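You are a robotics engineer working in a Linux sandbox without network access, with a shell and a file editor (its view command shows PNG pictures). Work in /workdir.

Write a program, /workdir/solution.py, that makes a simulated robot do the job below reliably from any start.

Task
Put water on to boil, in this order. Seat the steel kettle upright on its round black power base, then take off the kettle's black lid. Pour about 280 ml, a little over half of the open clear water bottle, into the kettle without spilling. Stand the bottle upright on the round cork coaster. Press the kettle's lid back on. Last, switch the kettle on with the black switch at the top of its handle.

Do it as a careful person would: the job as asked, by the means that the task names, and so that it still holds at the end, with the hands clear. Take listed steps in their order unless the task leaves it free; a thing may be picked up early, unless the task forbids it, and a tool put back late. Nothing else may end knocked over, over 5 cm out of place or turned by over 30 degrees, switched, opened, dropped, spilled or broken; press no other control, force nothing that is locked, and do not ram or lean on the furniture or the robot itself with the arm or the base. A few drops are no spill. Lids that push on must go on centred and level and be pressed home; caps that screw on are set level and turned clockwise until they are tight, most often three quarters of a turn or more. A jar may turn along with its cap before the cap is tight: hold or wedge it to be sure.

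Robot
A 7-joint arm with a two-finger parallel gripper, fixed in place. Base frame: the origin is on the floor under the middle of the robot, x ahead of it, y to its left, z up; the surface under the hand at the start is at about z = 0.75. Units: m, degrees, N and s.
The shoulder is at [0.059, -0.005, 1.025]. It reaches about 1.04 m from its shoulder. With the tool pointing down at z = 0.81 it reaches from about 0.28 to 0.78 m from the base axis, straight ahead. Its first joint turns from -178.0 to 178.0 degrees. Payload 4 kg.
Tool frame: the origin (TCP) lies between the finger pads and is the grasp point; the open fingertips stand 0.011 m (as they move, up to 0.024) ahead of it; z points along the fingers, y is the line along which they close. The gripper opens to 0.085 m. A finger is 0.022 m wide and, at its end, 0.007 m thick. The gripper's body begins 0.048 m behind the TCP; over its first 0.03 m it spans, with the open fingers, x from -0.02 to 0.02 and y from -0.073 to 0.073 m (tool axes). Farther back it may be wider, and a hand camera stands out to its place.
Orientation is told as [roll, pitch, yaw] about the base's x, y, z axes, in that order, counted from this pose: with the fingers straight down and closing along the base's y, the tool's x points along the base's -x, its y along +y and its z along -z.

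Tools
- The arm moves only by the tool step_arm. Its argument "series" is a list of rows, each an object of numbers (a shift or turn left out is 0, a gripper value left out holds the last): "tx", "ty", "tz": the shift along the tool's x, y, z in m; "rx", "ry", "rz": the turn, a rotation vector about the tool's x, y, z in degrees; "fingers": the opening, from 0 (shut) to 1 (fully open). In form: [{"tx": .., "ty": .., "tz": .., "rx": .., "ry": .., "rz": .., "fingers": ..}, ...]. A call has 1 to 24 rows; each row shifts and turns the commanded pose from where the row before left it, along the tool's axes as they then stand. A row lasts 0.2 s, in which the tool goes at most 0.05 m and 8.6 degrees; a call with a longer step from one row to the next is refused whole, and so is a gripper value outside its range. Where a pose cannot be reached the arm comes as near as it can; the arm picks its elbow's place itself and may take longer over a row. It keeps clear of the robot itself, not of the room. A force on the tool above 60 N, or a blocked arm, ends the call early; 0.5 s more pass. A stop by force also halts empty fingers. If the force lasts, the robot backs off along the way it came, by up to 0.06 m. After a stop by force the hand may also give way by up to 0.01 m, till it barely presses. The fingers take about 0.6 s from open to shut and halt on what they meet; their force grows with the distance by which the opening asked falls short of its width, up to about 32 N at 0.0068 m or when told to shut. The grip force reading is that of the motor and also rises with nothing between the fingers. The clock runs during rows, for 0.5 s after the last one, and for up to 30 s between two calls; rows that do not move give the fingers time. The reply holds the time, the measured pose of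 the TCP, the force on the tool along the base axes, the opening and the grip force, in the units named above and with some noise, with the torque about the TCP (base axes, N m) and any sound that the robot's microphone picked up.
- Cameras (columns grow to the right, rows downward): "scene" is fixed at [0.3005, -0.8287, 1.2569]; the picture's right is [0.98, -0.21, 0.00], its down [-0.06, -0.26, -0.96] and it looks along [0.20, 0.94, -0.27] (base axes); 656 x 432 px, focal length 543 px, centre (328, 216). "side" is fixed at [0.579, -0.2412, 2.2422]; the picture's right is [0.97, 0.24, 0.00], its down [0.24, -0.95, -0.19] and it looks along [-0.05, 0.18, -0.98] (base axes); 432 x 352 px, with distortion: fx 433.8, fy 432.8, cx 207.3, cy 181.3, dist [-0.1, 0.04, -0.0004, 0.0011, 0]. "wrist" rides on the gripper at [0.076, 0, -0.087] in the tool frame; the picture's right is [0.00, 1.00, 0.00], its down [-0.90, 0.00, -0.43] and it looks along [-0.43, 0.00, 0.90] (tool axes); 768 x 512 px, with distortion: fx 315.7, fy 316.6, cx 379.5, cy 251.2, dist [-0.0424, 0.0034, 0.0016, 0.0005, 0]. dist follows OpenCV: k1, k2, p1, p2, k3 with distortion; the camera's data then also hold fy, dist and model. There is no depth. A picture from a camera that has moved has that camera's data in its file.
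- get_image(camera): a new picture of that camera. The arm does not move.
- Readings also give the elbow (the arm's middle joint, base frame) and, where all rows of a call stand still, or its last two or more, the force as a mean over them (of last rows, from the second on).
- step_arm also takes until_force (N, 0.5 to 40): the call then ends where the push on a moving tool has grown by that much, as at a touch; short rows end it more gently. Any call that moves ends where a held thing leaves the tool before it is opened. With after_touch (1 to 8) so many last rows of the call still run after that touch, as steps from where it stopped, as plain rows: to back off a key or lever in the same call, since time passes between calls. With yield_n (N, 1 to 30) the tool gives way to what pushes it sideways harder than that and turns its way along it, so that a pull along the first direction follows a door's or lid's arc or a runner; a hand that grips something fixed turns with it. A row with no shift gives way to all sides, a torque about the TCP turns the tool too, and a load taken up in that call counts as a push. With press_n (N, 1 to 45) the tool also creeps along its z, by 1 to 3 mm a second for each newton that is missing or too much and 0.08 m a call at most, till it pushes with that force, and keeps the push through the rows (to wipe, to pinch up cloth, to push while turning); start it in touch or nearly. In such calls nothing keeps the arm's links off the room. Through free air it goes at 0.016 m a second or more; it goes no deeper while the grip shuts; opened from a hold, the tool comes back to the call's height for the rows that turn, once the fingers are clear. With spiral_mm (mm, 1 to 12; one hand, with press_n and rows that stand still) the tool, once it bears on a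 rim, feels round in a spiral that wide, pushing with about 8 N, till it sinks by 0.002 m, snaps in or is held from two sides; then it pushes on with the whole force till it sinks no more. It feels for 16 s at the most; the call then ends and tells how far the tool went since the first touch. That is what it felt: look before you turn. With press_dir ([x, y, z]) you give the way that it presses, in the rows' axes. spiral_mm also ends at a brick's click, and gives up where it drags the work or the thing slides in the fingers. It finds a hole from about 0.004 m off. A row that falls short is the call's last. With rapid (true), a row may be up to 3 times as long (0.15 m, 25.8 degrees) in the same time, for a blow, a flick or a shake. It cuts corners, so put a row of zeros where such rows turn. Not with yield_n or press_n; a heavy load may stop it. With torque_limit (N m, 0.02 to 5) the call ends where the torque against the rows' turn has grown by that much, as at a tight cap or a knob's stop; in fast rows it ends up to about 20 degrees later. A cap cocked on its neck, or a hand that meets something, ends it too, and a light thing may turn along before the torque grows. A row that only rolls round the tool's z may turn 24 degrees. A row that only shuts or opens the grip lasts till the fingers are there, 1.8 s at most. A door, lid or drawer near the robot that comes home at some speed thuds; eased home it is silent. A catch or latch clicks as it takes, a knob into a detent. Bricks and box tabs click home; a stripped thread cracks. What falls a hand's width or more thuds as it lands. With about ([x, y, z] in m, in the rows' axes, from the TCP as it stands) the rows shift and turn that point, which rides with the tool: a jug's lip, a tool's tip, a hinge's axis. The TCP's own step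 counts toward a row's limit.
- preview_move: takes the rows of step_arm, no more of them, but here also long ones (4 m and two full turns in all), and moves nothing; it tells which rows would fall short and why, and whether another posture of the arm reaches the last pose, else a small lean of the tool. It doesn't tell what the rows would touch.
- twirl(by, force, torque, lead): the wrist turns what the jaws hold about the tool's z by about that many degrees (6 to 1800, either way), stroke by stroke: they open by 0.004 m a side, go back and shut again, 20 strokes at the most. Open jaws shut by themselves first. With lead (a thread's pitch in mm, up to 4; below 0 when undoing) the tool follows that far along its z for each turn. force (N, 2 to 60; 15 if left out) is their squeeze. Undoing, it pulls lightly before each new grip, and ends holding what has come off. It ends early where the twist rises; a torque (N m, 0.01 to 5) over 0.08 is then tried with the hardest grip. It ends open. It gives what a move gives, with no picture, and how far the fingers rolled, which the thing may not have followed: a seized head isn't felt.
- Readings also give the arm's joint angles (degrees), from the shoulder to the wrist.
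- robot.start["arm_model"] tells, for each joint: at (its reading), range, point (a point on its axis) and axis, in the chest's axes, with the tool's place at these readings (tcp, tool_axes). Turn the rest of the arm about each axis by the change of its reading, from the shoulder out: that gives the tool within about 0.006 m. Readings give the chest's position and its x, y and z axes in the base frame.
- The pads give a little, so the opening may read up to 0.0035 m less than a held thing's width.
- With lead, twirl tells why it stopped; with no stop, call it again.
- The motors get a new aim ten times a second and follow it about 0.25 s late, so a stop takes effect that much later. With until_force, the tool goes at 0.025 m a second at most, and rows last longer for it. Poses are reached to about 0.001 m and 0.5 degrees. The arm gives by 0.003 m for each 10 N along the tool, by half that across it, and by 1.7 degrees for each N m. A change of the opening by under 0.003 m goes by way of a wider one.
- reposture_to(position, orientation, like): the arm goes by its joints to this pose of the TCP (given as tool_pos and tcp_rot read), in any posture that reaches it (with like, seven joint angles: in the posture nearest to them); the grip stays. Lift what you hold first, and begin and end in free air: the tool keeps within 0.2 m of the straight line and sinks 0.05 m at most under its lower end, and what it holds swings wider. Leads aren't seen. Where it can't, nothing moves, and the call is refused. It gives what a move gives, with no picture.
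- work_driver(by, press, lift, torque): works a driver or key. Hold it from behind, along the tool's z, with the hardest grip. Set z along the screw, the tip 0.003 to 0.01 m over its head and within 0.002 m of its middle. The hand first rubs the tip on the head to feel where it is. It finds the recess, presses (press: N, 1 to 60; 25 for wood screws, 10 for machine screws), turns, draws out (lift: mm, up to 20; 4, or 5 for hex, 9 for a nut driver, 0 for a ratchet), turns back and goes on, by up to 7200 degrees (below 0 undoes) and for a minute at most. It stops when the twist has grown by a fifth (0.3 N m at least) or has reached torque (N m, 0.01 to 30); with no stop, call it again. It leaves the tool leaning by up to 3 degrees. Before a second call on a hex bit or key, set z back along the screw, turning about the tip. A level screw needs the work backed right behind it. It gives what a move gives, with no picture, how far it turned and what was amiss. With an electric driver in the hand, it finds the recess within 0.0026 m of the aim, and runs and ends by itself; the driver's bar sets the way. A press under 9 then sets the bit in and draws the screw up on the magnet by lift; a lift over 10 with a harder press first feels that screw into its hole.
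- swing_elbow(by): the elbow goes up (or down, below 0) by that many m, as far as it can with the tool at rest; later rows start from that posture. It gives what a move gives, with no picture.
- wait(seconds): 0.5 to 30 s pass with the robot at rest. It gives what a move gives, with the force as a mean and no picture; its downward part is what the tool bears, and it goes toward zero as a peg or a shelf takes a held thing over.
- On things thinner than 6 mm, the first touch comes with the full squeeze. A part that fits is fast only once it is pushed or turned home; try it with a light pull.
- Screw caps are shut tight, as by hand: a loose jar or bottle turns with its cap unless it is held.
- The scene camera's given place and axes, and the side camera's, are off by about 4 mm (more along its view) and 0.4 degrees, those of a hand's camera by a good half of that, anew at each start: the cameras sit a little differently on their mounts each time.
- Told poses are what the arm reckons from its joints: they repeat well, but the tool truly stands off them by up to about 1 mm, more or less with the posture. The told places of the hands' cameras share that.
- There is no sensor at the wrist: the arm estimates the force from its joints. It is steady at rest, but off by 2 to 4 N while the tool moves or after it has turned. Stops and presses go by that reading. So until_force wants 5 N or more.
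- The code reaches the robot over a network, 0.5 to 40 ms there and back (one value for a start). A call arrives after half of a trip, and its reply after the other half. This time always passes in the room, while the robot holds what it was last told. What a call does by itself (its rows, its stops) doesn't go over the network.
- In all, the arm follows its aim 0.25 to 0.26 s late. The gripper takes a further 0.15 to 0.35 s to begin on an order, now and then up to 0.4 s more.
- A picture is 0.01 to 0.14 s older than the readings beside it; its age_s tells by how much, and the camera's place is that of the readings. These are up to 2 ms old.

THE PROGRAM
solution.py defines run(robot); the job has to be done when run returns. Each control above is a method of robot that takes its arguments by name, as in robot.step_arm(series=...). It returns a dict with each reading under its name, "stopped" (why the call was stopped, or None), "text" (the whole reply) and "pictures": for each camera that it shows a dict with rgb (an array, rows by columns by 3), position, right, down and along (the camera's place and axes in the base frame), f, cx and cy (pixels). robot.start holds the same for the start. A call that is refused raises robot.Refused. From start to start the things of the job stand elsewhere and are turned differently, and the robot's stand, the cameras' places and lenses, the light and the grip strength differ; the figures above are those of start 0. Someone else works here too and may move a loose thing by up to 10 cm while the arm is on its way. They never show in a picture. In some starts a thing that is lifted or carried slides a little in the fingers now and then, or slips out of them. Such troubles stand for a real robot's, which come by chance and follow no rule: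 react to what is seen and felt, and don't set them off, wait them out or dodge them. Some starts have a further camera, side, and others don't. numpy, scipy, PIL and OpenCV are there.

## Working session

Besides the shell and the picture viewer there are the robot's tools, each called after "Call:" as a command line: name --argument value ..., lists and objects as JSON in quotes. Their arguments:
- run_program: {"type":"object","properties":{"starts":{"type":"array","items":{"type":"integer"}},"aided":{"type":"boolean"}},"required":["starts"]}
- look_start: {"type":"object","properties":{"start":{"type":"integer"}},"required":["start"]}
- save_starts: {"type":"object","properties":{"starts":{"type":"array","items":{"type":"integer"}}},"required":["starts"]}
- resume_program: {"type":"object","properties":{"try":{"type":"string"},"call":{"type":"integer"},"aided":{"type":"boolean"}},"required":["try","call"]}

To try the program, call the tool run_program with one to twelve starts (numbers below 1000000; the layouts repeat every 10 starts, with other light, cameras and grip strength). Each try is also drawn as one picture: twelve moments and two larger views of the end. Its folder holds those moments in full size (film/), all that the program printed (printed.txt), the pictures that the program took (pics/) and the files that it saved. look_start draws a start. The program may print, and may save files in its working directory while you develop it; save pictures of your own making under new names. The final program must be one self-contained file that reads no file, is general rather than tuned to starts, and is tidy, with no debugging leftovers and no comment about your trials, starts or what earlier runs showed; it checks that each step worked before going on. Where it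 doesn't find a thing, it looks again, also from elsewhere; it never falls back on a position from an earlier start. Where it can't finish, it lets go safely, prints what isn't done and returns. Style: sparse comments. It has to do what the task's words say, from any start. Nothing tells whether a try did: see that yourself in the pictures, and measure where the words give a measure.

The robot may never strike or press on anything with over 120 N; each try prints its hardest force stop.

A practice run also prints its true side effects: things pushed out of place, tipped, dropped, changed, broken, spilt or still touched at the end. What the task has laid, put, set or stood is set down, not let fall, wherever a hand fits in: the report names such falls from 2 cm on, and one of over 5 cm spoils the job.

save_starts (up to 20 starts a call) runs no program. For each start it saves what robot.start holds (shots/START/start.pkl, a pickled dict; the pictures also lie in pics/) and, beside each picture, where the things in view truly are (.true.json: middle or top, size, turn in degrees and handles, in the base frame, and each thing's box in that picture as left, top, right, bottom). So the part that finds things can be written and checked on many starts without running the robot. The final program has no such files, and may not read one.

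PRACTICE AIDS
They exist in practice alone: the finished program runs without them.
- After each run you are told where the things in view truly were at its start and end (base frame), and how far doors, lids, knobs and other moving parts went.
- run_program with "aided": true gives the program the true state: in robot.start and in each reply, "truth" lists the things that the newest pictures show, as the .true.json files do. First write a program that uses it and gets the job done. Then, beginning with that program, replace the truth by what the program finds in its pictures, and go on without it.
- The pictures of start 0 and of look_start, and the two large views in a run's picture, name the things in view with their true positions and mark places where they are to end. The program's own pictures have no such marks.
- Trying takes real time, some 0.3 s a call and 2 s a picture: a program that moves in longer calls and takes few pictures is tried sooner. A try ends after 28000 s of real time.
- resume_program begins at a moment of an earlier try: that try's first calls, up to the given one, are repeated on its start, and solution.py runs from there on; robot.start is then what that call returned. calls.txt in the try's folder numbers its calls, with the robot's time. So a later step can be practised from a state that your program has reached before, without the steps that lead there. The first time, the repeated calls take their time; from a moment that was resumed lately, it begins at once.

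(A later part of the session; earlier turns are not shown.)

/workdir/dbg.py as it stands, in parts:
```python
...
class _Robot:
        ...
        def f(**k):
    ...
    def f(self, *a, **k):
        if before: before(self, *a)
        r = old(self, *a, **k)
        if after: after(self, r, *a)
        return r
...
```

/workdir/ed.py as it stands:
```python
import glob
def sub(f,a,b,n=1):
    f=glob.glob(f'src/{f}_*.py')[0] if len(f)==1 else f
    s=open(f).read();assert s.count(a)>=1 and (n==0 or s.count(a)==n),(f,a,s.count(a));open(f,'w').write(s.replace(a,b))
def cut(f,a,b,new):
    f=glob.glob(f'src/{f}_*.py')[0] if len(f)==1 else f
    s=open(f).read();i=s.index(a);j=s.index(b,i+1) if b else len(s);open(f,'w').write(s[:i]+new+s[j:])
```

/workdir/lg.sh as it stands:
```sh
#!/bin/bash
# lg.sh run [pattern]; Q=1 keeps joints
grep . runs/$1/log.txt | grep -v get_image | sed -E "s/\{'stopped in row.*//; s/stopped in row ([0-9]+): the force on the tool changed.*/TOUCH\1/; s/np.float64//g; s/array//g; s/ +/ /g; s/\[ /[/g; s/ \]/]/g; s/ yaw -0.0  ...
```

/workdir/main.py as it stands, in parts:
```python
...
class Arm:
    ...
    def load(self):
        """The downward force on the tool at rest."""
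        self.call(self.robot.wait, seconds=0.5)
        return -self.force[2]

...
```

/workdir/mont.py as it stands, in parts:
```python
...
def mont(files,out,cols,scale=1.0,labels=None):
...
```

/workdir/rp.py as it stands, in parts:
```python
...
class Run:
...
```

```bash
cd /workdir; cat src/d_arm.py src/e_plan.py src/f_scene.py
```

```text
# ---- The arm ----

FULL_OPENING = 0.085
ROW_TIME = 0.2


def hand_balls(width):
    """Balls (x, y, z, radius) that stand for the hand, in the tool's axes."""
    y = width / 2
    side = np.array([(0, y + 0.004, 0.008, 0.011), (0, y + 0.008, -0.015, 0.014), (0, y + 0.02, -0.037, 0.02),
                     (0, 0.05, -0.065, 0.024), (0.06, 0.028, -0.15, 0.026)])
    middle = [(0, 0, -0.08, 0.035), (0.083, 0, -0.1, 0.024), (-0.04, 0, -0.1, 0.022)]
    return np.vstack([side, side * [1, -1, 1, 1], middle, [(0, 0, z, 0.045) for z in (-0.13, -0.19, -0.25)]])


def carry_balls(poses, balls):
    centres = np.swapaxes(poses[:, :3, :3] @ balls[:, :3].T + poses[:, :3, 3:], 1, 2)
    return np.concatenate([centres, np.broadcast_to(balls[:, 3:], (len(poses), len(balls), 1))], 2)


def link_balls(start, end, count):
    centres = np.linspace(start, end, count, axis=1)
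    return np.concatenate([centres, np.full((len(start), count, 1), 0.055)], 2)


class Kinematics:
    """The arm's joints, for many postures at once."""

    def __init__(self, start):
        model, chest = start["arm_model"], frame(start["chest position"], start["chest axes"])
        self.rest = np.array(model["at"])
        self.low, self.high = np.transpose(model["range"])
        self.points = apply(chest, model["point"])
        self.axes = model["axis"] @ chest[:3, :3].T / np.linalg.norm(model["axis"], axis=1)[:, None]
        self.tool = chest @ frame(model["tcp"], model["tool_axes"])
        self.twists = np.zeros((7, 4, 4))
        self.twists[:, :3, :3] = np.cross(np.eye(3), self.axes[:, None])
        self.twists[:, :3, 3] = np.cross(self.points, self.axes)

    def forward(self, postures):
        """The tool's poses, and a point on each joint's axis and its direction."""
        angles = np.radians(postures - self.rest).T[..., None, None]
        link = np.tile(np.eye(4), (len(postures), 1, 1))
        points, axes = [], []
        for point, axis, twist, angle in zip(self.points, self.axes, self.twists, angles):
            points.append(link[:, :3, :3] @ point + link[:, :3, 3])
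            axes.append(link[:, :3, :3] @ axis)
            link = link @ (np.eye(4) + np.sin(angle) * twist + (1 - np.cos(angle)) * (twist @ twist))
        return link @ self.tool, np.stack(points, 1), np.stack(axes, 1)

    @staticmethod
    def errors(poses, goals):
        spin = np.cross(poses[:, :3, :3], goals[:, :3, :3], axis=1).sum(2) / 2
        return np.c_[(goals - poses)[:, :3, 3], 0.3 * spin]

    def change(self, state, goals, moving=1):
        """The least change of the moving joints that takes the tool to nearby goals."""
        poses, points, axes = state
        columns = np.concatenate([np.cross(axes, poses[:, None, :3, 3] - points), 0.3 * axes], 2)
        columns = columns * np.reshape(moving, (-1, 1))
        gram = np.swapaxes(columns, 1, 2) @ columns + 1e-4 * np.eye(6)
        change = np.degrees(columns @ np.linalg.solve(gram, self.errors(poses, goals)[..., None]))[..., 0]
        return change / np.maximum(1, np.abs(change).max(1, keepdims=True) / 25)

    def postures(self, goals):
        """Postures that reach the goals, with the elbow and wrist in several ways, and the goal of each."""
        swings = (-50, -25, 0, 25, 50)
        index = np.repeat(np.arange(len(goals)), len(swings))
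        postures = np.array([(bearing(goal), 30, swing, 85, 0, 40, 0) for goal in goals for swing in swings])
        for _ in range(40):
            state = self.forward(postures)
            postures += self.change(state, goals[index], (1, 1, 0, 1, 1, 1, 1))
            postures[:, 3] = np.clip(postures[:, 3], 10, self.high[3])
        reached = np.linalg.norm(self.errors(state[0], goals[index]), axis=1) < 0.001
        flipped = postures * (1, 1, 1, 1, 1, -1, 1) + (0, 0, 0, 0, 180, 0, 180)
        postures = wrap(np.vstack([postures, flipped]))
        good = np.tile(reached, 2) & np.isfinite(self.strain(postures))
        return postures[good], np.tile(index, 2)[good]

    def strain(self, postures):
        margin = np.minimum(postures - self.low, self.high - postures).min(1)
        angles = np.radians(postures.T)
        locked = np.hypot(np.sin(angles[5]), np.cos(angles[4]))
        nearness = np.maximum(0, 1 - np.array([margin / 20, postures[:, 3] / 45, locked / 0.4]))
        return np.where(margin < 2, np.inf, (2, 4, 3) @ nearness ** 2)


class Arm:
    """Moves the tool and keeps the newest readings."""

    def __init__(self, robot):
        self.robot = robot
        self.kinematics = Kinematics(robot.start)
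        self.heard, self.refused = "", []
        self.read(robot.start)

    def read(self, reply):
        axes = Rotation.from_euler("xyz", reply["tcp_rot"], degrees=True).as_matrix().T
        self.pose = frame(reply["tool_pos"], axes) @ turn(y=180)
        self.posture = np.array(reply["joint angles"])
        self.width = reply["gripper_width"]
        self.force = np.array(reply.get("mean force", reply["wrist_force"]))
        self.heard += str(reply.get("heard", ""))
        return reply["stopped"]

    def call(self, control, **arguments):
        try:
            return self.read(control(**arguments))
        except self.robot.Refused as why:
            raise Setback(f"a move was refused: {why}") from why

    def send(self, poses, **options):
        """Go through the poses, one in each row; returns why the arm stopped, if it did."""
        rows = [dict(zip(("tx", "ty", "tz", "rx", "ry", "rz"),
                         np.r_[(inverse(a) @ b)[:3, 3], turn_between(a, b)].tolist()))
                for a, b in zip([self.pose, *poses], poses)]
        for first in range(0, len(rows), 24):
            stopped = self.call(self.robot.step_arm, series=rows[first:first + 24], **options)
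            if stopped:
                return stopped
        return None

    def check(self, stopped, goal):
        if stopped:
            raise Setback(f"the arm stopped: {stopped}")
        if strides(self.pose, goal, 0.012, 4) > 1:
            raise Setback("the arm fell short")

    def follow(self, poses):
        self.check(self.send(poses), poses[-1])

    def move(self, *goals, speed=0.2, rate=40):
        """Go straight to each goal in turn, easing in and out."""
        for goal in goals:
            count = int(strides(self.pose, goal, speed * ROW_TIME, rate * ROW_TIME)) + 3
            shares = np.cumsum([min(row + 1, count - row, 3) for row in range(count)])
            self.follow([between(self.pose, goal, share) for share in shares / shares[-1]])

    def feel(self, goal, force):
        """Creep toward a goal; tells whether something pushed back with this force."""
        count = min(24, int(strides(self.pose, goal, 0.002, 2)) + 1)
        poses = [between(self.pose, goal, (row + 1) / count) for row in range(count)]
        return bool(self.send(poses, until_force=force))

    def press_in(self, force):
        """Press straight down, feeling round in a small spiral."""
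        self.call(self.robot.step_arm, series=[{}] * 8, press_n=force, spiral_mm=4,
                  press_dir=(-self.pose[2, :3]).tolist())

    def jump(self, goal, posture):
        angles = Rotation.from_matrix((goal @ turn(y=180))[:3, :3]).as_euler("xyz", degrees=True)
        self.refused.append(posture)
        self.check(self.call(self.robot.reposture_to, position=goal[:3, 3].tolist(),
                             orientation=angles.tolist(), like=posture.tolist()), goal)
        self.refused.clear()

    def fingers(self, *widths):
        self.call(self.robot.step_arm, series=[{"fingers": width / FULL_OPENING} for width in widths])

    def load(self):
        """The downward force on the tool at rest."""
        self.call(self.robot.wait, seconds=0.5)
        return -self.force[2]

    def shape(self):
        poses, points, _ = self.kinematics.forward(self.posture[None])
        balls = np.hstack([carry_balls(poses, hand_balls(self.width)), link_balls(points[:, 1], points[:, 3], 10),
                           link_balls(points[:, 3], points[:, 5], 8)])[0]
        ball = circles((0.5, -0.9), (1.1, 0), (0.5, 0.9), count=8)
        return [Part(ball * radius + centre, False) for *centre, radius in balls]
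# ---- Planning ----

# Whatever else stands on the table is taken to be lower than this.
CLUTTER_TOP = TABLE + 0.1
COMPASS = circles((1, 0), count=16)[:, :2].T


class Search:
    """Follows many ways of going on from the arm's posture side by side, and drops the costly ones.

    A way is a set of named choices; goals are functions that give the tool's pose for a way.
    """

    def __init__(self, arm, scene, grasp):
        self.kinematics, self.refused, self.places = arm.kinematics, arm.refused, dict(scene.places)
        self.ways = [SimpleNamespace(pose=arm.pose, grip=scene.grip, grasp=grasp)]
        self.postures, self.costs = arm.posture[None], np.zeros(1)
        self.width, self.held = arm.width, scene.held
        foot = self.kinematics.points[0, :2]
        self.own_column = (*foot, 0.08, self.kinematics.points[1, 2] + 0.1)
        # The room is only known to be free in front of the robot and round the places in use.
        self.extent = np.max([foot @ COMPASS + (0.45 if scene.used else 0.7) * np.clip(1 + COMPASS[0], 0.25, 1),
                              *(point @ COMPASS + 0.1 for point in scene.used)], 0)

    def keep(self, index):
        if not len(index):
            raise OutOfReach("no safe way within reach was found")
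        self.ways = [self.ways[i] for i in index]
        self.postures, self.costs = self.postures[index], self.costs[index]

    def choose(self, name, values):
        self.ways = [SimpleNamespace(**{**vars(way), name: value}) for way, value in zip(self.ways, values)]

    def branch(self, name, options):
        """Try each way with each of these (value, cost)."""
        values, costs = zip(*options)
        cheapest = np.argsort(self.costs)[:max(1, 2400 // len(values))]
        self.keep(np.repeat(cheapest, len(values)))
        self.choose(name, values * len(cheapest))
        self.costs = self.costs + np.tile(costs, len(cheapest))

    def risk(self, postures, state, grips, touching):
        poses, points, _ = state
        forearm = link_balls(points[:, 3], points[:, 5], 5)
        balls = [forearm, carry_balls(poses, hand_balls(self.width))]
        if self.held:
            balls.append(carry_balls(poses @ grips, np.array(
                [(x, 0, z, radius) for x, radius, top in self.held.columns
                 for z in np.linspace(radius, max(top - radius, radius), 4)])))
        balls = np.hstack(balls)
        columns = np.array([self.own_column] + [
            (*apply(place, (x, 0, 0))[:2], radius, place[2, 3] + top) for thing, place in self.places.items()
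            if thing is not self.held and thing not in touching for x, radius, top in thing.columns])
        x, y, z, radius = balls.transpose(2, 0, 1)[..., None]
        beside, above = np.hypot(x - columns[:, 0], y - columns[:, 1]) - columns[:, 2], z - columns[:, 3]
        gap = (np.hypot(np.maximum(beside, 0), np.maximum(above, 0)) - radius).min((1, 2))
        gap = np.minimum(gap, (forearm[..., 2] - forearm[..., 3]).min(1) - CLUTTER_TOP)
        beyond = (balls[:, ::2, :2] @ COMPASS + balls[:, ::2, 3:] - self.extent).max((1, 2))
        return (self.kinematics.strain(postures) + (np.maximum(0, beyond) / 0.08) ** 2
                + np.where((gap < 0.003) | (beyond > 0.14), np.inf, 2 * np.maximum(0, 1 - gap / 0.035) ** 2))

    def jump(self, goal):
        """Go by the joints, with an empty hand, to any posture that reaches the goal."""
        ends, index = self.kinematics.postures(np.array([goal(way) for way in self.ways]))
        self.keep(index)
        starts = self.postures
        worst = sum(50 * (np.abs(ends - posture).max(1) < 30) for posture in self.refused)
        first, last = (self.kinematics.forward(postures)[0][:, :3, 3] for postures in (starts, ends))
        for share in np.linspace(0.1, 1, 10):
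            postures = starts + share * (ends - starts)
            state = self.kinematics.forward(postures)
            stray = np.linalg.norm(state[0][:, :3, 3] - first - share * (last - first), axis=1)
            sunk = np.maximum(0, np.minimum(first[:, 2], last[:, 2]) - state[0][:, 2, 3])
            worst = np.maximum(worst, self.risk(postures, state, None, ()) + (stray / 0.2) ** 2 + (sunk / 0.05) ** 2)
        self.costs = self.costs + worst + np.abs(ends - starts).max(1) / 400 + np.abs(ends[:, (2, 4)]).sum(1) / 250
        self.postures = ends
        self.choose("posture", ends)
        self.keep(np.flatnonzero(np.isfinite(self.costs)))

    def move(self, *goals, touching=()):
        """Go straight through the goals, with the postures that the arm then takes by itself."""
        kinematics = self.kinematics
        worst = np.zeros(len(self.ways))
        for goal in goals:
            grips = inverse([way.grip for way in self.ways]) if self.held else None
            state = kinematics.forward(self.postures)
            starts, ends = state[0], np.array([goal(way) for way in self.ways])
            count = int(strides(starts, ends, 0.04, 10).max()) + 1
            for share in [*np.linspace(0, 1, count + 1)[1:], 1]:
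                aims = between(starts, ends, share)
                change = kinematics.change(state, aims)
                self.postures = self.postures + change
                state = kinematics.forward(self.postures)
                lag = np.linalg.norm(kinematics.errors(state[0], aims), axis=1)
                self.costs = self.costs + np.where(lag > 0.03, np.inf, np.abs(change).max(1) / 400)
                worst = np.maximum(worst, self.risk(self.postures, state, grips, touching))
            self.choose("pose", ends)
            alive = np.flatnonzero(np.isfinite(self.costs + worst) & (lag < 0.002))
            self.keep(alive)
            worst = worst[alive]
        self.costs = self.costs + worst

    def best(self):
        self.choose("cost", self.costs)
        return self.ways[self.costs.argmin()]

    def cheapest(self, name):
        """The least cost for each value of a choice that is still open."""
        return {getattr(self.ways[i], name): self.costs[i] - self.costs.min() for i in np.argsort(-self.costs)}
class Scene:
    """Where the things are, kept up to date with the cameras."""

    def __init__(self, robot, arm):
        self.robot, self.arm = robot, arm
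        self.places, self.records, self.used = {}, {}, []
        self.held = self.grip = self.lid_home = None
        self.errors = {camera: np.eye(4) for camera in robot.start["pictures"]}
        self.fixed = [camera for camera in self.errors if camera != "wrist"]
        self.newest = {camera: (arm.pose, View(picture)) for camera, picture in robot.start["pictures"].items()}

    def view(self, camera="wrist"):
        if self.newest[camera][0] is not self.arm.pose:
            self.newest[camera] = self.arm.pose, View(self.robot.get_image(camera=camera)["pictures"][camera])
        view = self.newest[camera][1]
        own = moved(gripper_parts(self.arm.width), self.arm.pose) if camera == "wrist" else self.arm.shape()
        return view.at(view.told @ self.errors[camera]).without(own)

    def view_of(self, thing, camera="wrist"):
        """A view without the other things, where they may hide this one or be taken for it."""
        view = self.view(camera)
        if thing is LID and self.over_seat(LID):
            return view
        if self.held:
            self.places[self.held] = self.arm.pose @ inverse(self.grip)
        ranges = {other: np.linalg.norm(apply(place, (0, 0, other.ring[0])) - view.pose[:3, 3])
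                  for other, place in self.places.items()}
        for other, place in self.places.items():
            if other is not thing and (other.tint == thing.tint or ranges[other] < ranges.get(thing, 0)):
                view = view.without(moved(other.shape, place))
        return view

    def put(self, thing, place, views=()):
        self.places[thing], self.records[thing] = place, list(views)
        self.used.append(place[:2, 3])

    def take(self, thing, grip):
        self.held, self.grip = thing, grip
        if thing is LID and KETTLE in self.places:
            self.put(OPEN_KETTLE, self.places.pop(KETTLE))
            self.lid_home = self.seat(LID)

    def drop(self):
        """Note that the held thing has left the fingers, and now rests on whatever was under it."""
        thing, self.held = self.held, None
        self.put(thing, at_height(upright(self.arm.pose @ inverse(self.grip)), TABLE))
        if self.over_seat(thing):
            self.put(thing, at_height(self.places[thing], self.seat(thing)[2, 3]))

    def seat(self, thing):
        support, height = SUPPORTS[thing]
        return shift(z=height) @ self.places[support]

    def over_seat(self, thing, within=0.05):
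        return thing is not self.held and apart(self.places[thing], self.seat(thing)) < within

    def observe(self, thing, radius=0.12):
        """Look for a thing where it was and round there; tells whether it was seen."""
        old, records = self.places.get(thing), self.records.get(thing, [])

        def spot(views):
            if old is None:
                return seek(views, thing, shift(0.55, 0, TABLE), 0.5)
            return surest(refine(views, thing, old), seek(views, thing, old, radius))

        views = [self.view_of(thing)]
        found = spot(views)
        if found and (old is None or strides(old, found.pose, 0.007, 8) < 1):
            views += records[:2]
            found = refine(views, thing, found.pose)
        else:
            views += [self.view_of(thing, camera) for camera in self.fixed]
            found = spot(views)
            if not found:
                return False
            # The fixed cameras alone are too coarse to tell of a small change.
            if records and apart(old, found.pose) < 0.02 and not surest(refine(views[:1], thing, found.pose)):
                return True
        self.put(thing, found.pose, views)
        return True

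    def stance(self, thing, *guesses):
        """The pose of a thing in its latest views, without taking it to be upright."""
        views, slack, middle = self.records[thing], (0.01, 0.01, 0.01, 8, 8, 4), (0, 0, thing.ring[0])
        found = surest(*(refine(views, thing, guess, slack, 0.015, middle) for guess in (self.places[thing], *guesses)))
        if not found:
            raise Setback(f"the {thing.name} was not seen clearly")
        return found.pose

    def observe_grip(self):
        """See how the held thing sits in the fingers; tells whether it was seen there."""
        views, expected = [self.view_of(self.held)], self.arm.pose @ inverse(self.grip)
        found = surest(*(refine(views, self.held, expected, self.held.play, reach, self.grip[:3, 3])
                         for reach in (0.004, 0.012)))
        if found:
            self.grip = inverse(found.pose) @ self.arm.pose
        return bool(found)

    def calibrate(self, first):
        """Find how the cameras sit on their mounts, from the first pictures and the newest wrist picture."""
        origin = np.eye(4)

        def sight(view, shape, tint):
            return view.at(origin), moved(shape, inverse(view.told)), tint

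        def things_in(view):
            return [sight(view, moved(thing.shape, place), thing.tint) for thing, place in self.places.items()]

        pair = [first["wrist"], self.newest["wrist"]]
        pads = [sight(view, moved(pad_faces(FULL_OPENING), tool), "black") for tool, view in pair]
        views = [view.without(moved(gripper_parts(FULL_OPENING), tool)) for tool, view in pair]
        sights = []
        for _ in range(4):
            self.errors["wrist"] = inverse(fit(pads + sights, origin, [0.002] * 3 + [0.25] * 3, 0.012).pose)
            views = [view.at(view.told @ self.errors["wrist"]) for view in views]
            for thing, place in self.places.items():
                self.places[thing], self.records[thing] = refine(views, thing, place, reach=0.012).pose, views
            sights = things_in(views[0]) + things_in(views[1])
        for camera in self.fixed:
            found = fit(things_in(first[camera][1]), origin, [0.005] * 3 + [0.4] * 3, 0.025)
            self.errors[camera] = inverse(found.pose)
```

```bash
cd /workdir; cat dbg.py rp.py sh.py mkexp.py e1.py
```

```text
# ===== DEBUG (not part of the final program) =====
import time as _time, traceback as _tb, sys as _sys
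np.set_printoptions(suppress=True, linewidth=200, precision=4)
_T = {}; _S = SimpleNamespace(n=0, t=0, job=None, last={}, pics=0, what=None)
def _true(thing):
    try:
        if thing in (KETTLE, OPEN_KETTLE):
            k, s = _T['steel kettle'], _T['kettle switch']
            A = np.array([(0.0275,0,0.089),(0.1005,0,0.105),(0.0795,0,0.179)]); B = np.array([k['centre'],k['handles'][0],s['pivot']])
            if k['tilt'] == 0:
                return shift(*k['centre']) @ turn(z=k['yaw']) @ shift(-0.0275, 0, -0.089)
            R = Rotation.align_vectors(np.vstack([B-B.mean(0),0.1*np.array(s['axis'])]),np.vstack([A-A.mean(0),[0,0.1,0]]))[0].as_matrix()
            return frame(B.mean(0)-R@A.mean(0), R.T)
        if thing is BASE: return shift(*_T['kettle baseT']['top']) @ shift(z=-BASE_TOP)
        if thing is COASTER: return shift(*_T['coasterT']['top']) @ shift(z=-COASTER_TOP)
        if thing is BOTTLE: return shift(*_T['water bottle']['centre']) @ shift(z=-0.1045)
        if thing is LID:
            l = _T['kettle lid']; return shift(*l['centre']) @ turn(z=l['yaw']) @ shift(-0.0024, 0, -0.026)
    except KeyError:
        return None
def _ps(p): return f"{(p[:3,3]).round(4)} yaw {yaw_of(p):.1f} tilt {tilt_of(p):.1f}"
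def _err(thing, p):
    t = _true(thing)
    if t is None: return ''
    c = {BOTTLE: (0, 0, 0.1045), LID: (0.0024, 0, 0.026)}.get(thing, (0, 0, 0))
    name = {BOTTLE: 'water bottle', LID: 'kettle lid', KETTLE: 'steel kettle', OPEN_KETTLE: 'steel kettle'}.get(thing)
    return f" ERR {((apply(p, c) - apply(t, c))*1000).round(1)}" + (f" dyaw {wrap(yaw_of(p)-yaw_of(t)):.1f}" if thing.marks else '') + (f" truetilt {_T[name]['tilt']}" if name else '')
class _Robot:
    def __init__(s, r):
        s.r = r; s.start = r.start; s.Refused = r.Refused; s.take(r.start)
    def take(s, o):
        tr = o.get('truth')
        if isinstance(tr, dict): tr = tr.get('things', tr)
        for t in tr or []:
            k = t['name'] + ('T' if 'top' in t else ''); p = np.array(t.get('centre', t.get('top')))
            held = _S.job and _S.job.grasp and {KETTLE: ('steel kettle', 'kettle switch', 'kettle lid', 'steel kettleT'), LID: ('kettle lid',), BOTTLE: ('water bottle',)}[_S.job.grasp.thing] or ()
            if k in _S.last and k not in held and np.linalg.norm(p - _S.last[k]) > 0.004: print(f"   !! {k} moved {_S.last[k]} -> {p} tilt {t.get('tilt')} yaw {t.get('yaw')}")
            _T[k] = t; _S.last[k] = p
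    def __getattr__(s, name):
        def f(**k):
            o = getattr(s.r, name)(**k); _S.n += 1; _S.t = o.get('t', _S.t); s.take(o)
            if _S.job and _S.job.grasp: _S.what = {KETTLE: 'steel kettle', LID: 'kettle lid', BOTTLE: 'water bottle'}[_S.job.grasp.thing]
            h = _T.get(_S.what); h = f"T{h['centre']}/{h['yaw']:.0f}/{h['tilt']}".replace(',', '') if h else ''
            if 'tool_pos' in o:
                ex = {a: b for a, b in o.items() if a not in ('stopped','text','t','tool_pos','tcp_rot','wrist_force','torque','gripper_width','finger_force','joint angles','elbow','chest position','chest axes','truth','pictures',"joints allow a turn about the tool's z of",'stops so far')}
                print(f"  #{_S.n} t{o['t']:.1f} {name[:4]}{len(k.get('series', ''))} p{np.round(o['tool_pos'],4)} F{np.round(o['wrist_force'],1)} w{o['gripper_width']:.4f}/{o['finger_force']:.0f} q{np.round(o['joint angles']).astype(int)} {h} {o.get('heard') or ''} {o['stopped'] or ''}")
            else: print(f"  #{_S.n} {name} {k.get('camera','')}")
            return o
        return f
def _wrap(cls, name, after=None, before=None):
    old = getattr(cls, name)
    def f(self, *a, **k):
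        if before: before(self, *a)
        r = old(self, *a, **k)
        if after: after(self, r, *a)
        return r
    f.__name__ = name; f.__doc__ = old.__doc__
    setattr(cls, name, f)
_fits = []
_refine = refine
def refine(*a, **k):
    r = _refine(*a, **k); _fits.append(f"{len(a[0])}v {r.share:.2f}/{r.count}"); return r
def _fl():
    s = ' '.join(_fits if len(_fits) < 3 else [_fits[0], f'..{len(_fits)}..', _fits[-1]]); _fits.clear(); return s
def _keep(sc, kind, thing):
    import pickle
    with open('log.pkl', 'ab') as f:
        pickle.dump(dict(n=_S.n, kind=kind, thing=thing.name, places={t.name: p for t, p in sc.places.items()}, errors=sc.errors, tool=sc.arm.pose, width=sc.arm.width, posture=sc.arm.posture,
                         held=sc.held and sc.held.name, grip=sc.grip, true={t.name: _true(t) for t in (KETTLE, OPEN_KETTLE, LID, BASE, COASTER, BOTTLE)}, told={c: v[1].told for c, v in sc.newest.items()}, T=dict(_T)), f)
_wrap(Scene, 'observe', lambda s, r, th, *a: print(f" observe {th.name} {r} [{_fl()}] " + (_ps(s.places[th]) + _err(th, s.places[th]) if th in s.places else '')), lambda s, th, *a: _keep(s, 'observe', th))
_wrap(Scene, 'stance', lambda s, r, th, *a: print(f" stance {th.name} [{_fl()}] {_ps(r)}{_err(th, r)}"))
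def _g(s, r):
    d = _S.job.grasp.grip @ inverse(s.grip); p = s.arm.pose @ inverse(s.grip)
    print(f" grip {s.held.name} {r} [{_fl()}] slid {((s.grip-_S.job.grasp.grip)[:3,3]*1000).round(1)} rot {turn_between(np.eye(4), d).round(1)} tilt {tilt_of(p):.1f}{_err(s.held, p)}")
_wrap(Scene, 'observe_grip', _g, lambda s: _keep(s, 'grip', s.held))
def _c(s, r, f):
    _fl()
    for c, e in s.errors.items(): print(' calib', c, (e[:3,3]*1000).round(1), turn_between(np.eye(4), e).round(2))
    for th, p in s.places.items(): print(' calibrated', th.name, _ps(p), _err(th, p))
_wrap(Scene, 'calibrate', _c)
def _b(s, r):
    d = {k: (v if np.isscalar(v) or k == 'aim' else np.round(v).astype(int) if k == 'posture' else _ps(v) if k in ('spot', 'touch') else f"{yaw_of(v.offset @ v.grip @ turn(x=180)):.0f}/{180-tilt_of(v.grip):.0f}") for k, v in vars(r).items() if k not in ('pose', 'grip', 'ends', 'entry', 'cost') and v is not None}
    print(f" plan cost {s.costs.min():.2f} of {len(s.costs)} cpu {_time.process_time()-s.t0:.1f} {d}")
_wrap(Search, 'best', _b)
_wrap(Search, '__init__', before=lambda s, *a: setattr(s, 't0', _time.process_time()))
_wrap(Job, '__init__', lambda s, r, *a: setattr(_S, 'job', s))
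for _n in ('survey', 'seat_kettle', 'twist_kettle', 'open_kettle', 'pour', 'stand_bottle', 'close_kettle', 'switch_on', 'recover', 'find_astray'):
    if hasattr(Job, _n): _wrap(Job, _n, before=lambda s, *a, n=_n: print(f"== {n} t={_S.t}"))
_run = run
def run(robot):
    import contextlib
    with open('log.txt', 'w', buffering=1) as f, contextlib.redirect_stdout(f):
        try: _run(_Robot(robot))
        except Exception: print(_tb.format_exc())
        print('END t', _S.t, 'calls', _S.n, 'switch', _T.get('kettle switch', {}).get('now'))
    print(''.join(l for l in open('log.txt') if not l.startswith((' ', '==')))[-700:])
# offline replay of logged observations
from viz import *
import main,re,os,sys
np.set_printoptions(suppress=True,linewidth=180,precision=4)
TH={t.name:t for t in (KETTLE,OPEN_KETTLE,LID,BASE,COASTER,BOTTLE)}
class Run:
    Refused=ValueError
    def __init__(s,name):
        s.d='runs/'+name;s.name=name;s.log=[]
        with open(s.d+'/log.pkl','rb') as f:
            try:
                while 1: s.log.append(pickle.load(f))
            except EOFError: pass
        calls=[int(l.split()[0]) for l in open(s.d+'/calls.txt') if 'get_image' in l]
        fs=[f for f in sorted(glob.glob(s.d+'/pics/*.png')) if '/000_' not in f]
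        s.files=dict(zip(calls,fs));n=int(name.split('start')[1])
        s.start=pickle.load(open(f'shots/{n if os.path.exists(f"shots/{n}") else n%10}/start.pkl','rb'))
        if os.path.exists(s.d+'/start.pkl'): s.start=pickle.load(open(s.d+'/start.pkl','rb'))
        s.start['pictures']={f[f.rindex('_')+1:-4]:load(f) for f in glob.glob(s.d+'/pics/000_*.png')}
    def near(s,n):
        lo=n
        while lo in s.files: lo-=1
        hi=n+1
        while hi in s.files: hi+=1
        out={s.files[i][s.files[i].rindex('_')+1:-4]:s.files[i] for i in range(lo+1,hi)}
        return out if n else {c:s.d+f'/pics/000_{c}.png' for c in s.start['pictures']}
    def get_image(s,camera):
        f=s.near(s.n).get(camera)
        p=load(f) if f else {**s.start['pictures'][camera],'position':np.array([0,0,-9.]),'along':np.array([0,0,-1.]),'right':np.array([1.,0,0]),'down':np.array([0,-1.,0])}
        return {'pictures':{camera:p}}
    def job(s,e):
        s.n=e['n'];j=Job(s);a,sc=j.arm,j.scene
        a.pose,a.width,a.posture=e['tool'],e['width'],e['posture']
        for k,p in e['places'].items(): sc.put(TH[k],p)
        sc.errors=dict(e['errors']);sc.held=TH.get(e['held']);sc.grip=e['grip']
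        return j
    def pic(s,c='wrist'): return s.get_image(c)['pictures'][c]
def err(th,p,e):
    t=e['true'][th.name];c={BOTTLE:(0,0,.1045),LID:(.0024,0,.026)}.get(th,(0,0,0))
    return np.r_[(apply(p,c)-apply(t,c))*1000,wrap(yaw_of(p)-yaw_of(t)) if th.marks else 0].round(1)
# sh.py run:n:thing[:camera] ... overlays of the true pose
from rp import *
ims=[]
for a in sys.argv[1:]:
    name,n,th,*c=a.split(':');r=Run(name);th=TH[th.replace('_',' ')];c=c[0] if c else 'wrist'
    e=[e for e in r.log if e['n']==int(n) and e['thing']==th.name][0];j=r.job(e)
    v=j.scene.view_of(th,c)
    ims.append(overlay(r.pic(c),v,moved(th.shape,e['true'][th.name]),th.tint,size=int(os.environ.get('S',560)),box_=None if os.environ.get('Z') else 'all'))
mont(ims,'v/a.png',int(os.environ.get('C',3)))
# mkexp.py run call expfile : solution.py that rebuilds the job at that call and runs exp(job, robot)
import sys,os,pickle,base64,zlib
os.system('./build.sh dbg.py')
from rp import *
r=Run(sys.argv[1]);n=int(sys.argv[2]);later=[e for e in r.log if e['n']>=n];e=[e for e in r.log if e['n']<=n][-1]
if os.environ.get('NEXT'): e=later[0]
st={k:r.start[k] for k in ('arm_model','chest position','chest axes')}
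def plain(x): return {k:plain(v) for k,v in x.items()} if isinstance(x,dict) else x.tolist() if isinstance(x,np.ndarray) else x
D=plain(dict(st=st,cams=list(r.start['pictures']),places=e['places'],errors=e['errors'],held=e['held'],grip=e['grip'],T=e['T']))
open('solution.py','a').write(f'''
_D={D!r}
def _run(robot):
    _T.update(_D['T']); s = robot.wait(seconds=0.5)
    robot.start = {{**s, **_D['st'], 'pictures': {{c: robot.get_image(camera=c)['pictures'][c] for c in _D['cams']}}}}
    job = Job(robot); sc = job.scene; TH = {{t.name: t for t in (KETTLE, OPEN_KETTLE, LID, BASE, COASTER, BOTTLE)}}
    for k, p in _D['places'].items(): sc.put(TH[k], np.array(p))
    sc.errors = {{k: np.array(v) for k, v in _D['errors'].items()}}
    if _D['held']:
        sc.held, sc.grip = TH[_D['held']], np.array(_D['grip'])
        job.grasp = min((g for g, _ in LOOP_GRASPS + BOTTLE_GRASPS + lid_grasps(np.eye(4)) if g.thing is sc.held), key=lambda g: strides(g.grip, sc.grip, .01, 5))
    exp(job, robot)
'''+open(sys.argv[3]).read())
def exp(job, robot):
    job.table_views = [job.scene.view()]
    job.scene.lid_home = job.scene.seat(LID)
    job.recover()
    job.attempt(job.close_kettle) and job.attempt(job.switch_on)
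```

```bash
cd /workdir; ls runs | tail -5; W=190 ./lg.sh 017_start105 | head -40; cat viz.py | head -60
```

```text
014_start108
014_start109
015_start108
016_start103
017_start105
 #1 t251.3 wait0 p[.8023 -.0037 1.0107] F[-1.7 .3 .4] w0.0000/30 
== recover t=251.3
 #5 t254.0 step6 p[.8023 -.0031 1.0107] F[-1.9 -.4 .6] w0.0500/0 
 #6 t256.1 step8 p[.7766 .0032 1.076] F[-1. -.2 .1] w0.0500/0 
 #7 t257.2 step3 p[.7768 .0032 1.0756] F[-.4 .3 -.1] w0.0500/0 
== find_astray t=257.2
 plan cost .18 of 7 cpu .0 {}
 #8 t260.4 repo0 p[.5 -.0034 1.1996] F[-.3 -1. -1.7] w0.0500/0 
 obs lid False [1v .22/13 ..22.. 3v .13/17] [.8062 -.0055 .75] yaw 165.6 ERR [-1.1 10.1 -162.] dyaw -7.4 tt 28
 plan cost .09 of 8 cpu .0 {}
 #12 t263.5 repo0 p[.4541 .2084 1.1997] F[-.2 -1. .3] w0.0500/0 
 obs lid False [1v .18/10 ..17.. 3v .12/16] [.8062 -.0055 .75] yaw 165.6 ERR [-1.1 10.1 -162.] dyaw -7.4 tt 28
 plan cost .24 of 8 cpu .0 {}
 #16 t267.8 repo0 p[.4517 -.2149 1.1997] F[-1. .6 -1.] w0.0500/0 
 obs lid False [1v .35/22 ..17.. 3v .20/28] [.8062 -.0055 .75] yaw 165.6 ERR [-1.1 10.1 -162.] dyaw -7.4 tt 28
 plan cost .08 of 8 cpu .0 {}
 #20 t270.8 repo0 p[.6503 -.004 1.2001] F[-.8 -.9 -.6] w0.0500/0 
 obs lid False [1v .00/0 ..16.. 3v .09/13] [.8062 -.0055 .75] yaw 165.6 ERR [-1.1 10.1 -162.] dyaw -7.4 tt 28
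 plan cost 2.03 of 5 cpu .0 {}
 #24 t274.0 repo0 p[.3794 -.0028 1.1999] F[-1.8 .1 -1.5] w0.0500/0 
 obs lid False [1v .28/15 ..22.. 3v .23/30] [.8062 -.0055 .75] yaw 165.6 ERR [-1.1 10.1 -162.] dyaw -7.4 tt 28
 plan cost 1.13 of 8 cpu .0 {}
 #28 t277.6 repo0 p[.6902 -.1509 1.2001] F[-1.2 -.2 -.5] w0.0500/0 
 plan cost .08 of 8 cpu .0 {}
 #30 t279.7 repo0 p[.6919 .1434 1.2] F[-1. .1 -.3] w0.0500/0 
 stance lid [2v .67/120 ..28.. 2v .60/101] [.8113 -.0205 .9189] yaw -162.5 tilt 19.1 ERR [-1. .5 5.2] dyaw 24.5 tt 28
== close_kettle t=279.7
 plan cost 1.10 of 22 cpu .1 {grasp: 180/22, , height: .865, spot: [. . .136]}
 #32 t282.6 repo0 p[.7615 -.0007 1.0696] F[-2.4 .1 -2.] w0.0500/0 
 #33 t283.3 step1 p[.7613 -.0004 1.07] F[-1.4 .1 -2.2] w0.0500/0 
 obs lid False [1v .49/59 ..12.. 3v .34/75] [.8113 -.0205 .9189] yaw -162.5 tilt 19.1 ERR [-1. .5 5.2] dyaw 24.5 tt 28
 plan cost .12 of 7 cpu .0 {}
 #37 t286.4 repo0 p[.4995 -.0127 1.2003] F[-1.5 -1. -.8] w0.0500/0 
 obs lid False [1v .54/43 ..22.. 3v .19/31] [.8113 -.0205 .9189] yaw -162.5 tilt 19.1 ERR [-1. .5 5.2] dyaw 24.5 tt 28
 plan cost .09 of 8 cpu .0 {}
 #41 t289.4 repo0 p[.4582 .2002 1.2007] F[-.8 .2 -1.8] w0.0500/0 
 obs lid [1v .59/54 ..17.. 3v .63/179] [.8113 -.0204 .9189] yaw -162.7 tilt 19.1 ERR [-1.1 .6 5.2] dyaw 24.3 tt 28
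 plan cost 1.16 of 22 cpu .1 {grasp: 180/35, , height: .865, spot: [. . .136]}
 #43 t292.6 repo0 p[.7503 -.0069 1.0697] F[.2 .8 -.6] w0.0500/0 
 #44 t293.3 step1 p[.7501 -.0065 1.0701] F[-.2 .3 -.5] w0.0500/0 
from main import *
import pickle,glob,time,json
from lib0 import rmat
from mont import load,mont,g
NOM=shift(0.0757,0,-0.0879)@turn(y=-25.48)@turn(z=90)
def overlay(pic,v,shape,tint,size=600,reach=0.002,box_=None,gam=0.55):
    P,n=v.outline(shape);uv=v.project(P);P2,n2,uv2,_=v.edges(shape,tint,reach)
    h,w=v.grey.shape
    ok=(uv[:,0]>0)&(uv[:,0]<w)&(uv[:,1]>0)&(uv[:,1]<h)
    if box_ is None and ok.any():
        lo=np.maximum(uv[ok].min(0)-15,0).astype(int);hi=np.minimum(uv[ok].max(0)+15,[w,h]).astype(int)
    elif box_ is None or box_=='all': lo,hi=np.array([0,0]),np.array([w,h])
    else: lo,hi=np.array(box_[:2]),np.array(box_[2:])
    S=size/max(hi-lo)
    im=255*(pic['rgb'][:,:,::-1]/255.)**gam;im[...,0]+=50*(1-v.clear)
    im=np.clip(im,0,255)[lo[1]:hi[1],lo[0]:hi[0]].astype(np.uint8)
    im=cv2.resize(im,None,fx=S,fy=S,interpolation=cv2.INTER_CUBIC)
    for U,c in ((uv[ok],(0,0,255)),(uv2,(0,255,0))):
        for u in U: cv2.circle(im,tuple(((u-lo+.5)*S).astype(int)),1,c,-1)
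    return im
```

```bash
cd /workdir; ls runs/017_start105/pics/*.png | head -40 | xargs -n1 basename | tr '\n' ' '; cat mont.py; cat > t14.py <<'E'
from rp import *
r=Run('017_start105')
print({k:v[-14:] for k,v in list(r.files.items())[:30]})
ims=[cv2.imread(r.files[k]) for k in (3,29,31,34) if k in r.files]
mont([(255*(i/255.)**.6).astype(np.uint8) for i in ims],'v/a.png',2)
print(r.log[0]['T']['kettle lid'],r.log[0]['T']['steel kettle'])
E
python3 t14.py
```

```text
176_scene.png 177_wrist.png 178_side.png 183_wrist.png 184_scene.png 185_side.png 187_wrist.png 188_scene.png 189_side.png 191_wrist.png 192_scene.png 193_side.png 195_wrist.png 196_scene.png 197_side.png 199_wrist.png 200_scene.png 201_side.png 203_wrist.png 205_wrist.png 208_wrist.png 209_scene.png 210_side.png 212_wrist.png 213_scene.png 214_side.png 216_wrist.png 219_wrist.png 221_wrist.png 222_scene.png 223_side.png 226_wrist.png 227_scene.png 228_side.png 230_wrist.png 233_wrist.png 235_wrist.png 236_scene.png 237_side.png 240_wrist.png import sys,cv2,numpy as np
def mont(files,out,cols,scale=1.0,labels=None):
    ims=[cv2.imread(f) if isinstance(f,str) else f for f in files]
    ims=[cv2.resize(i,None,fx=scale,fy=scale,interpolation=cv2.INTER_AREA if scale<1 else cv2.INTER_CUBIC) for i in ims]
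    h=max(i.shape[0] for i in ims);w=max(i.shape[1] for i in ims)
    rows=(len(ims)+cols-1)//cols
    M=np.zeros((rows*h,cols*w,3),np.uint8)
    for k,i in enumerate(ims):
        r,c=divmod(k,cols);M[r*h:r*h+i.shape[0],c*w:c*w+i.shape[1]]=i
        if labels: cv2.putText(M,str(labels[k]),(c*w+4,r*h+16),0,0.55,(0,255,255),1)
    cv2.imwrite(out,M)
import glob,json
def g(f,gam=0.55): return (255*(cv2.imread(f)/255.)**gam).astype(np.uint8)
def load(f):
    d=json.load(open(f[:-4]+'.json'))
    for k in ('position','right','down','along','dist'):
        if k in d: d[k]=np.array(d[k],float)
    d['rgb']=cv2.imread(f)[:,:,::-1].copy(); return d
from lib0 import *
def rect(cam,o,u,v,ur,vr,res=0.0003,gam=0.5,grid=0.01):
    a=np.arange(ur[0],ur[1],res);b=np.arange(vr[1],vr[0],-res)
    P=np.asarray(o)+a[None,:,None]*u+b[:,None,None]*v
    uv=project(cam,P).astype(np.float32)
    im=cv2.remap(cam['rgb'][:,:,::-1],uv[...,0],uv[...,1],cv2.INTER_CUBIC)
    im=(255*(im/255.)**gam).astype(np.uint8);ov=im.copy()
    if grid:
      for k in range(int(np.ceil(ur[0]/grid)),int(ur[1]/grid)+1):
        x=int(round((k*grid-ur[0])/res));cv2.line(ov,(x,0),(x,9999),(0,255,255),1)
        if k%2==0:
            for t in (im,ov): cv2.putText(t,str(round(k*grid*1000)),(x+1,12),0,0.4,(0,0,255),1)
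      for k in range(int(np.ceil(vr[0]/grid)),int(vr[1]/grid)+1):
        y=int(round((vr[1]-k*grid)/res));cv2.line(ov,(0,y),(9999,y),(0,255,255),1)
        if k%2==0:
            for t in (im,ov): cv2.putText(t,str(round(k*grid*1000)),(1,y-1),0,0.4,(0,0,255),1)
    return cv2.addWeighted(im,0.75,ov,0.25,0)
{2: '/176_scene.png', 5: '/177_wrist.png', 7: 's/178_side.png', 14: '/183_wrist.png', 18: '/184_scene.png', 20: 's/185_side.png', 21: '/187_wrist.png', 22: '/188_scene.png', 25: 's/189_side.png', 28: '/191_wrist.png', 30: '/192_scene.png', 35: 's/193_side.png', 38: '/195_wrist.png', 39: '/196_scene.png', 40: 's/197_side.png', 42: '/199_wrist.png', 43: '/200_scene.png', 44: 's/201_side.png', 46: '/203_wrist.png', 52: '/205_wrist.png', 54: '/208_wrist.png', 56: '/209_scene.png', 59: 's/210_side.png', 61: '/212_wrist.png', 66: '/213_scene.png', 69: 's/214_side.png', 71: '/216_wrist.png', 73: '/219_wrist.png', 79: '/221_wrist.png', 81: '/222_scene.png'}Traceback (most recent call last):
  File "/workdir/t14.py", line 5, in <module>
    mont([(255*(i/255.)**.6).astype(np.uint8) for i in ims],'v/a.png',2)
    ~~~~^^^^^^^^^^^^^^^^^^^^^^^^^^^^^^^^^^^^^^^^^^^^^^^^^^^^^^^^^^^^^^^^
  File "/workdir/mont.py", line 5, in mont
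    h=max(i.shape[0] for i in ims);w=max(i.shape[1] for i in ims)
ValueError: max() iterable argument is empty
```

View /workdir/v/a.png

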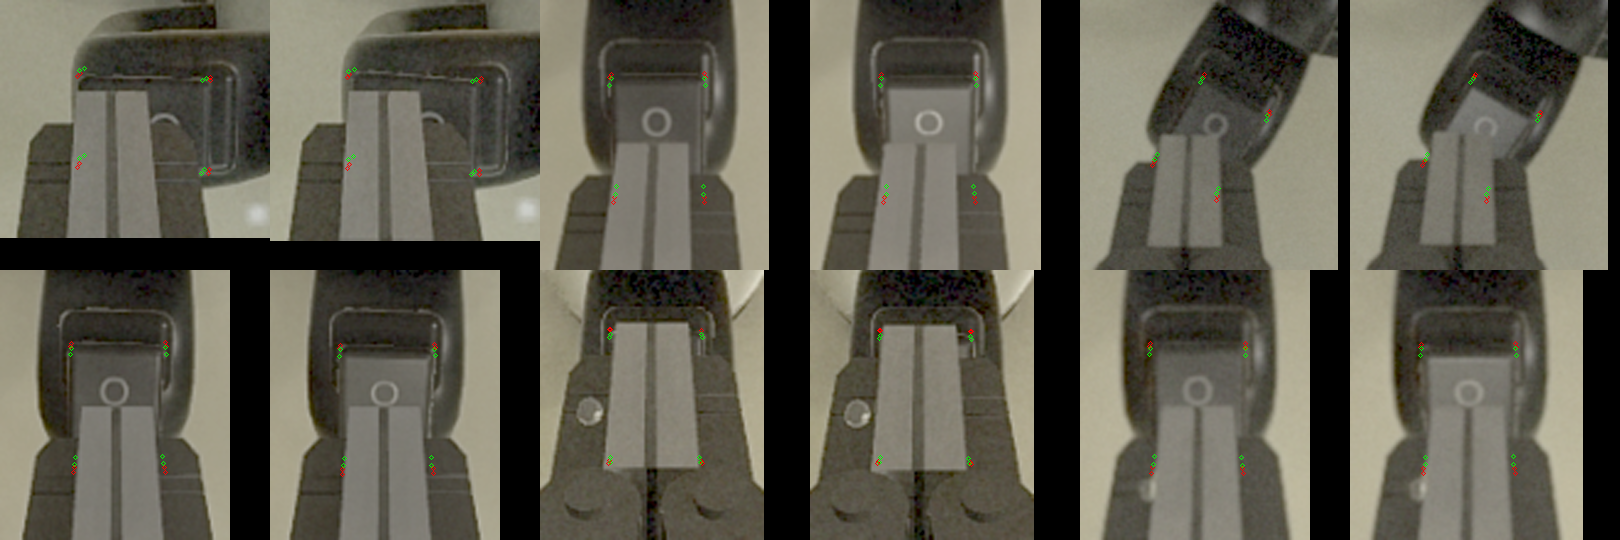

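```bash
cd /workdir; python3 - <<'E'
from ed import *
sub('rp.py',"calls=[int(l.split()[0]) for l in open(s.d+'/calls.txt') if 'get_image' in l]","calls=[int(l.split()[0][1:]) for l in open(s.d+'/log.txt') if 'get_image' in l and l.strip().startswith('#')]")
sub('rp.py',"s.start['pictures']={f[f.rindex('_')+1:-4]:load(f) for f in glob.glob(s.d+'/pics/000_*.png')}","s.start['pictures']={f[f.rindex('_')+1:-4]:load(f) for f in glob.glob(s.d+'/pics/000_*.png') or fs[:3]}")
E
python3 t14.py
```

```text
{2: '/176_scene.png', 3: '/177_wrist.png', 4: 's/178_side.png', 9: '/183_wrist.png', 10: '/184_scene.png', 11: 's/185_side.png', 13: '/187_wrist.png', 14: '/188_scene.png', 15: 's/189_side.png', 17: '/191_wrist.png', 18: '/192_scene.png', 19: 's/193_side.png', 21: '/195_wrist.png', 22: '/196_scene.png', 23: 's/197_side.png', 25: '/199_wrist.png', 26: '/200_scene.png', 27: 's/201_side.png', 29: '/203_wrist.png', 31: '/205_wrist.png', 34: '/208_wrist.png', 35: '/209_scene.png', 36: 's/210_side.png', 38: '/212_wrist.png', 39: '/213_scene.png', 40: 's/214_side.png', 42: '/216_wrist.png', 45: '/219_wrist.png', 47: '/221_wrist.png', 48: '/222_scene.png'}
{'name': 'kettle lid', 'centre': [0.805, -0.015, 0.938], 'size': [0.114, 0.119, 0.052], 'yaw': 173.0, 'tilt': 28, 'foot_top_z': [0.879, 0.997], 'handles': [[0.803, -0.007, 0.954]]} {'name': 'steel kettle', 'centre': [0.777, 0.003, 0.852], 'size': [0.168, 0.113, 0.179], 'yaw': 165.0, 'tilt': 0, 'foot_top_z': [0.763, 0.941], 'handles': [[0.707, 0.022, 0.868]]}
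```

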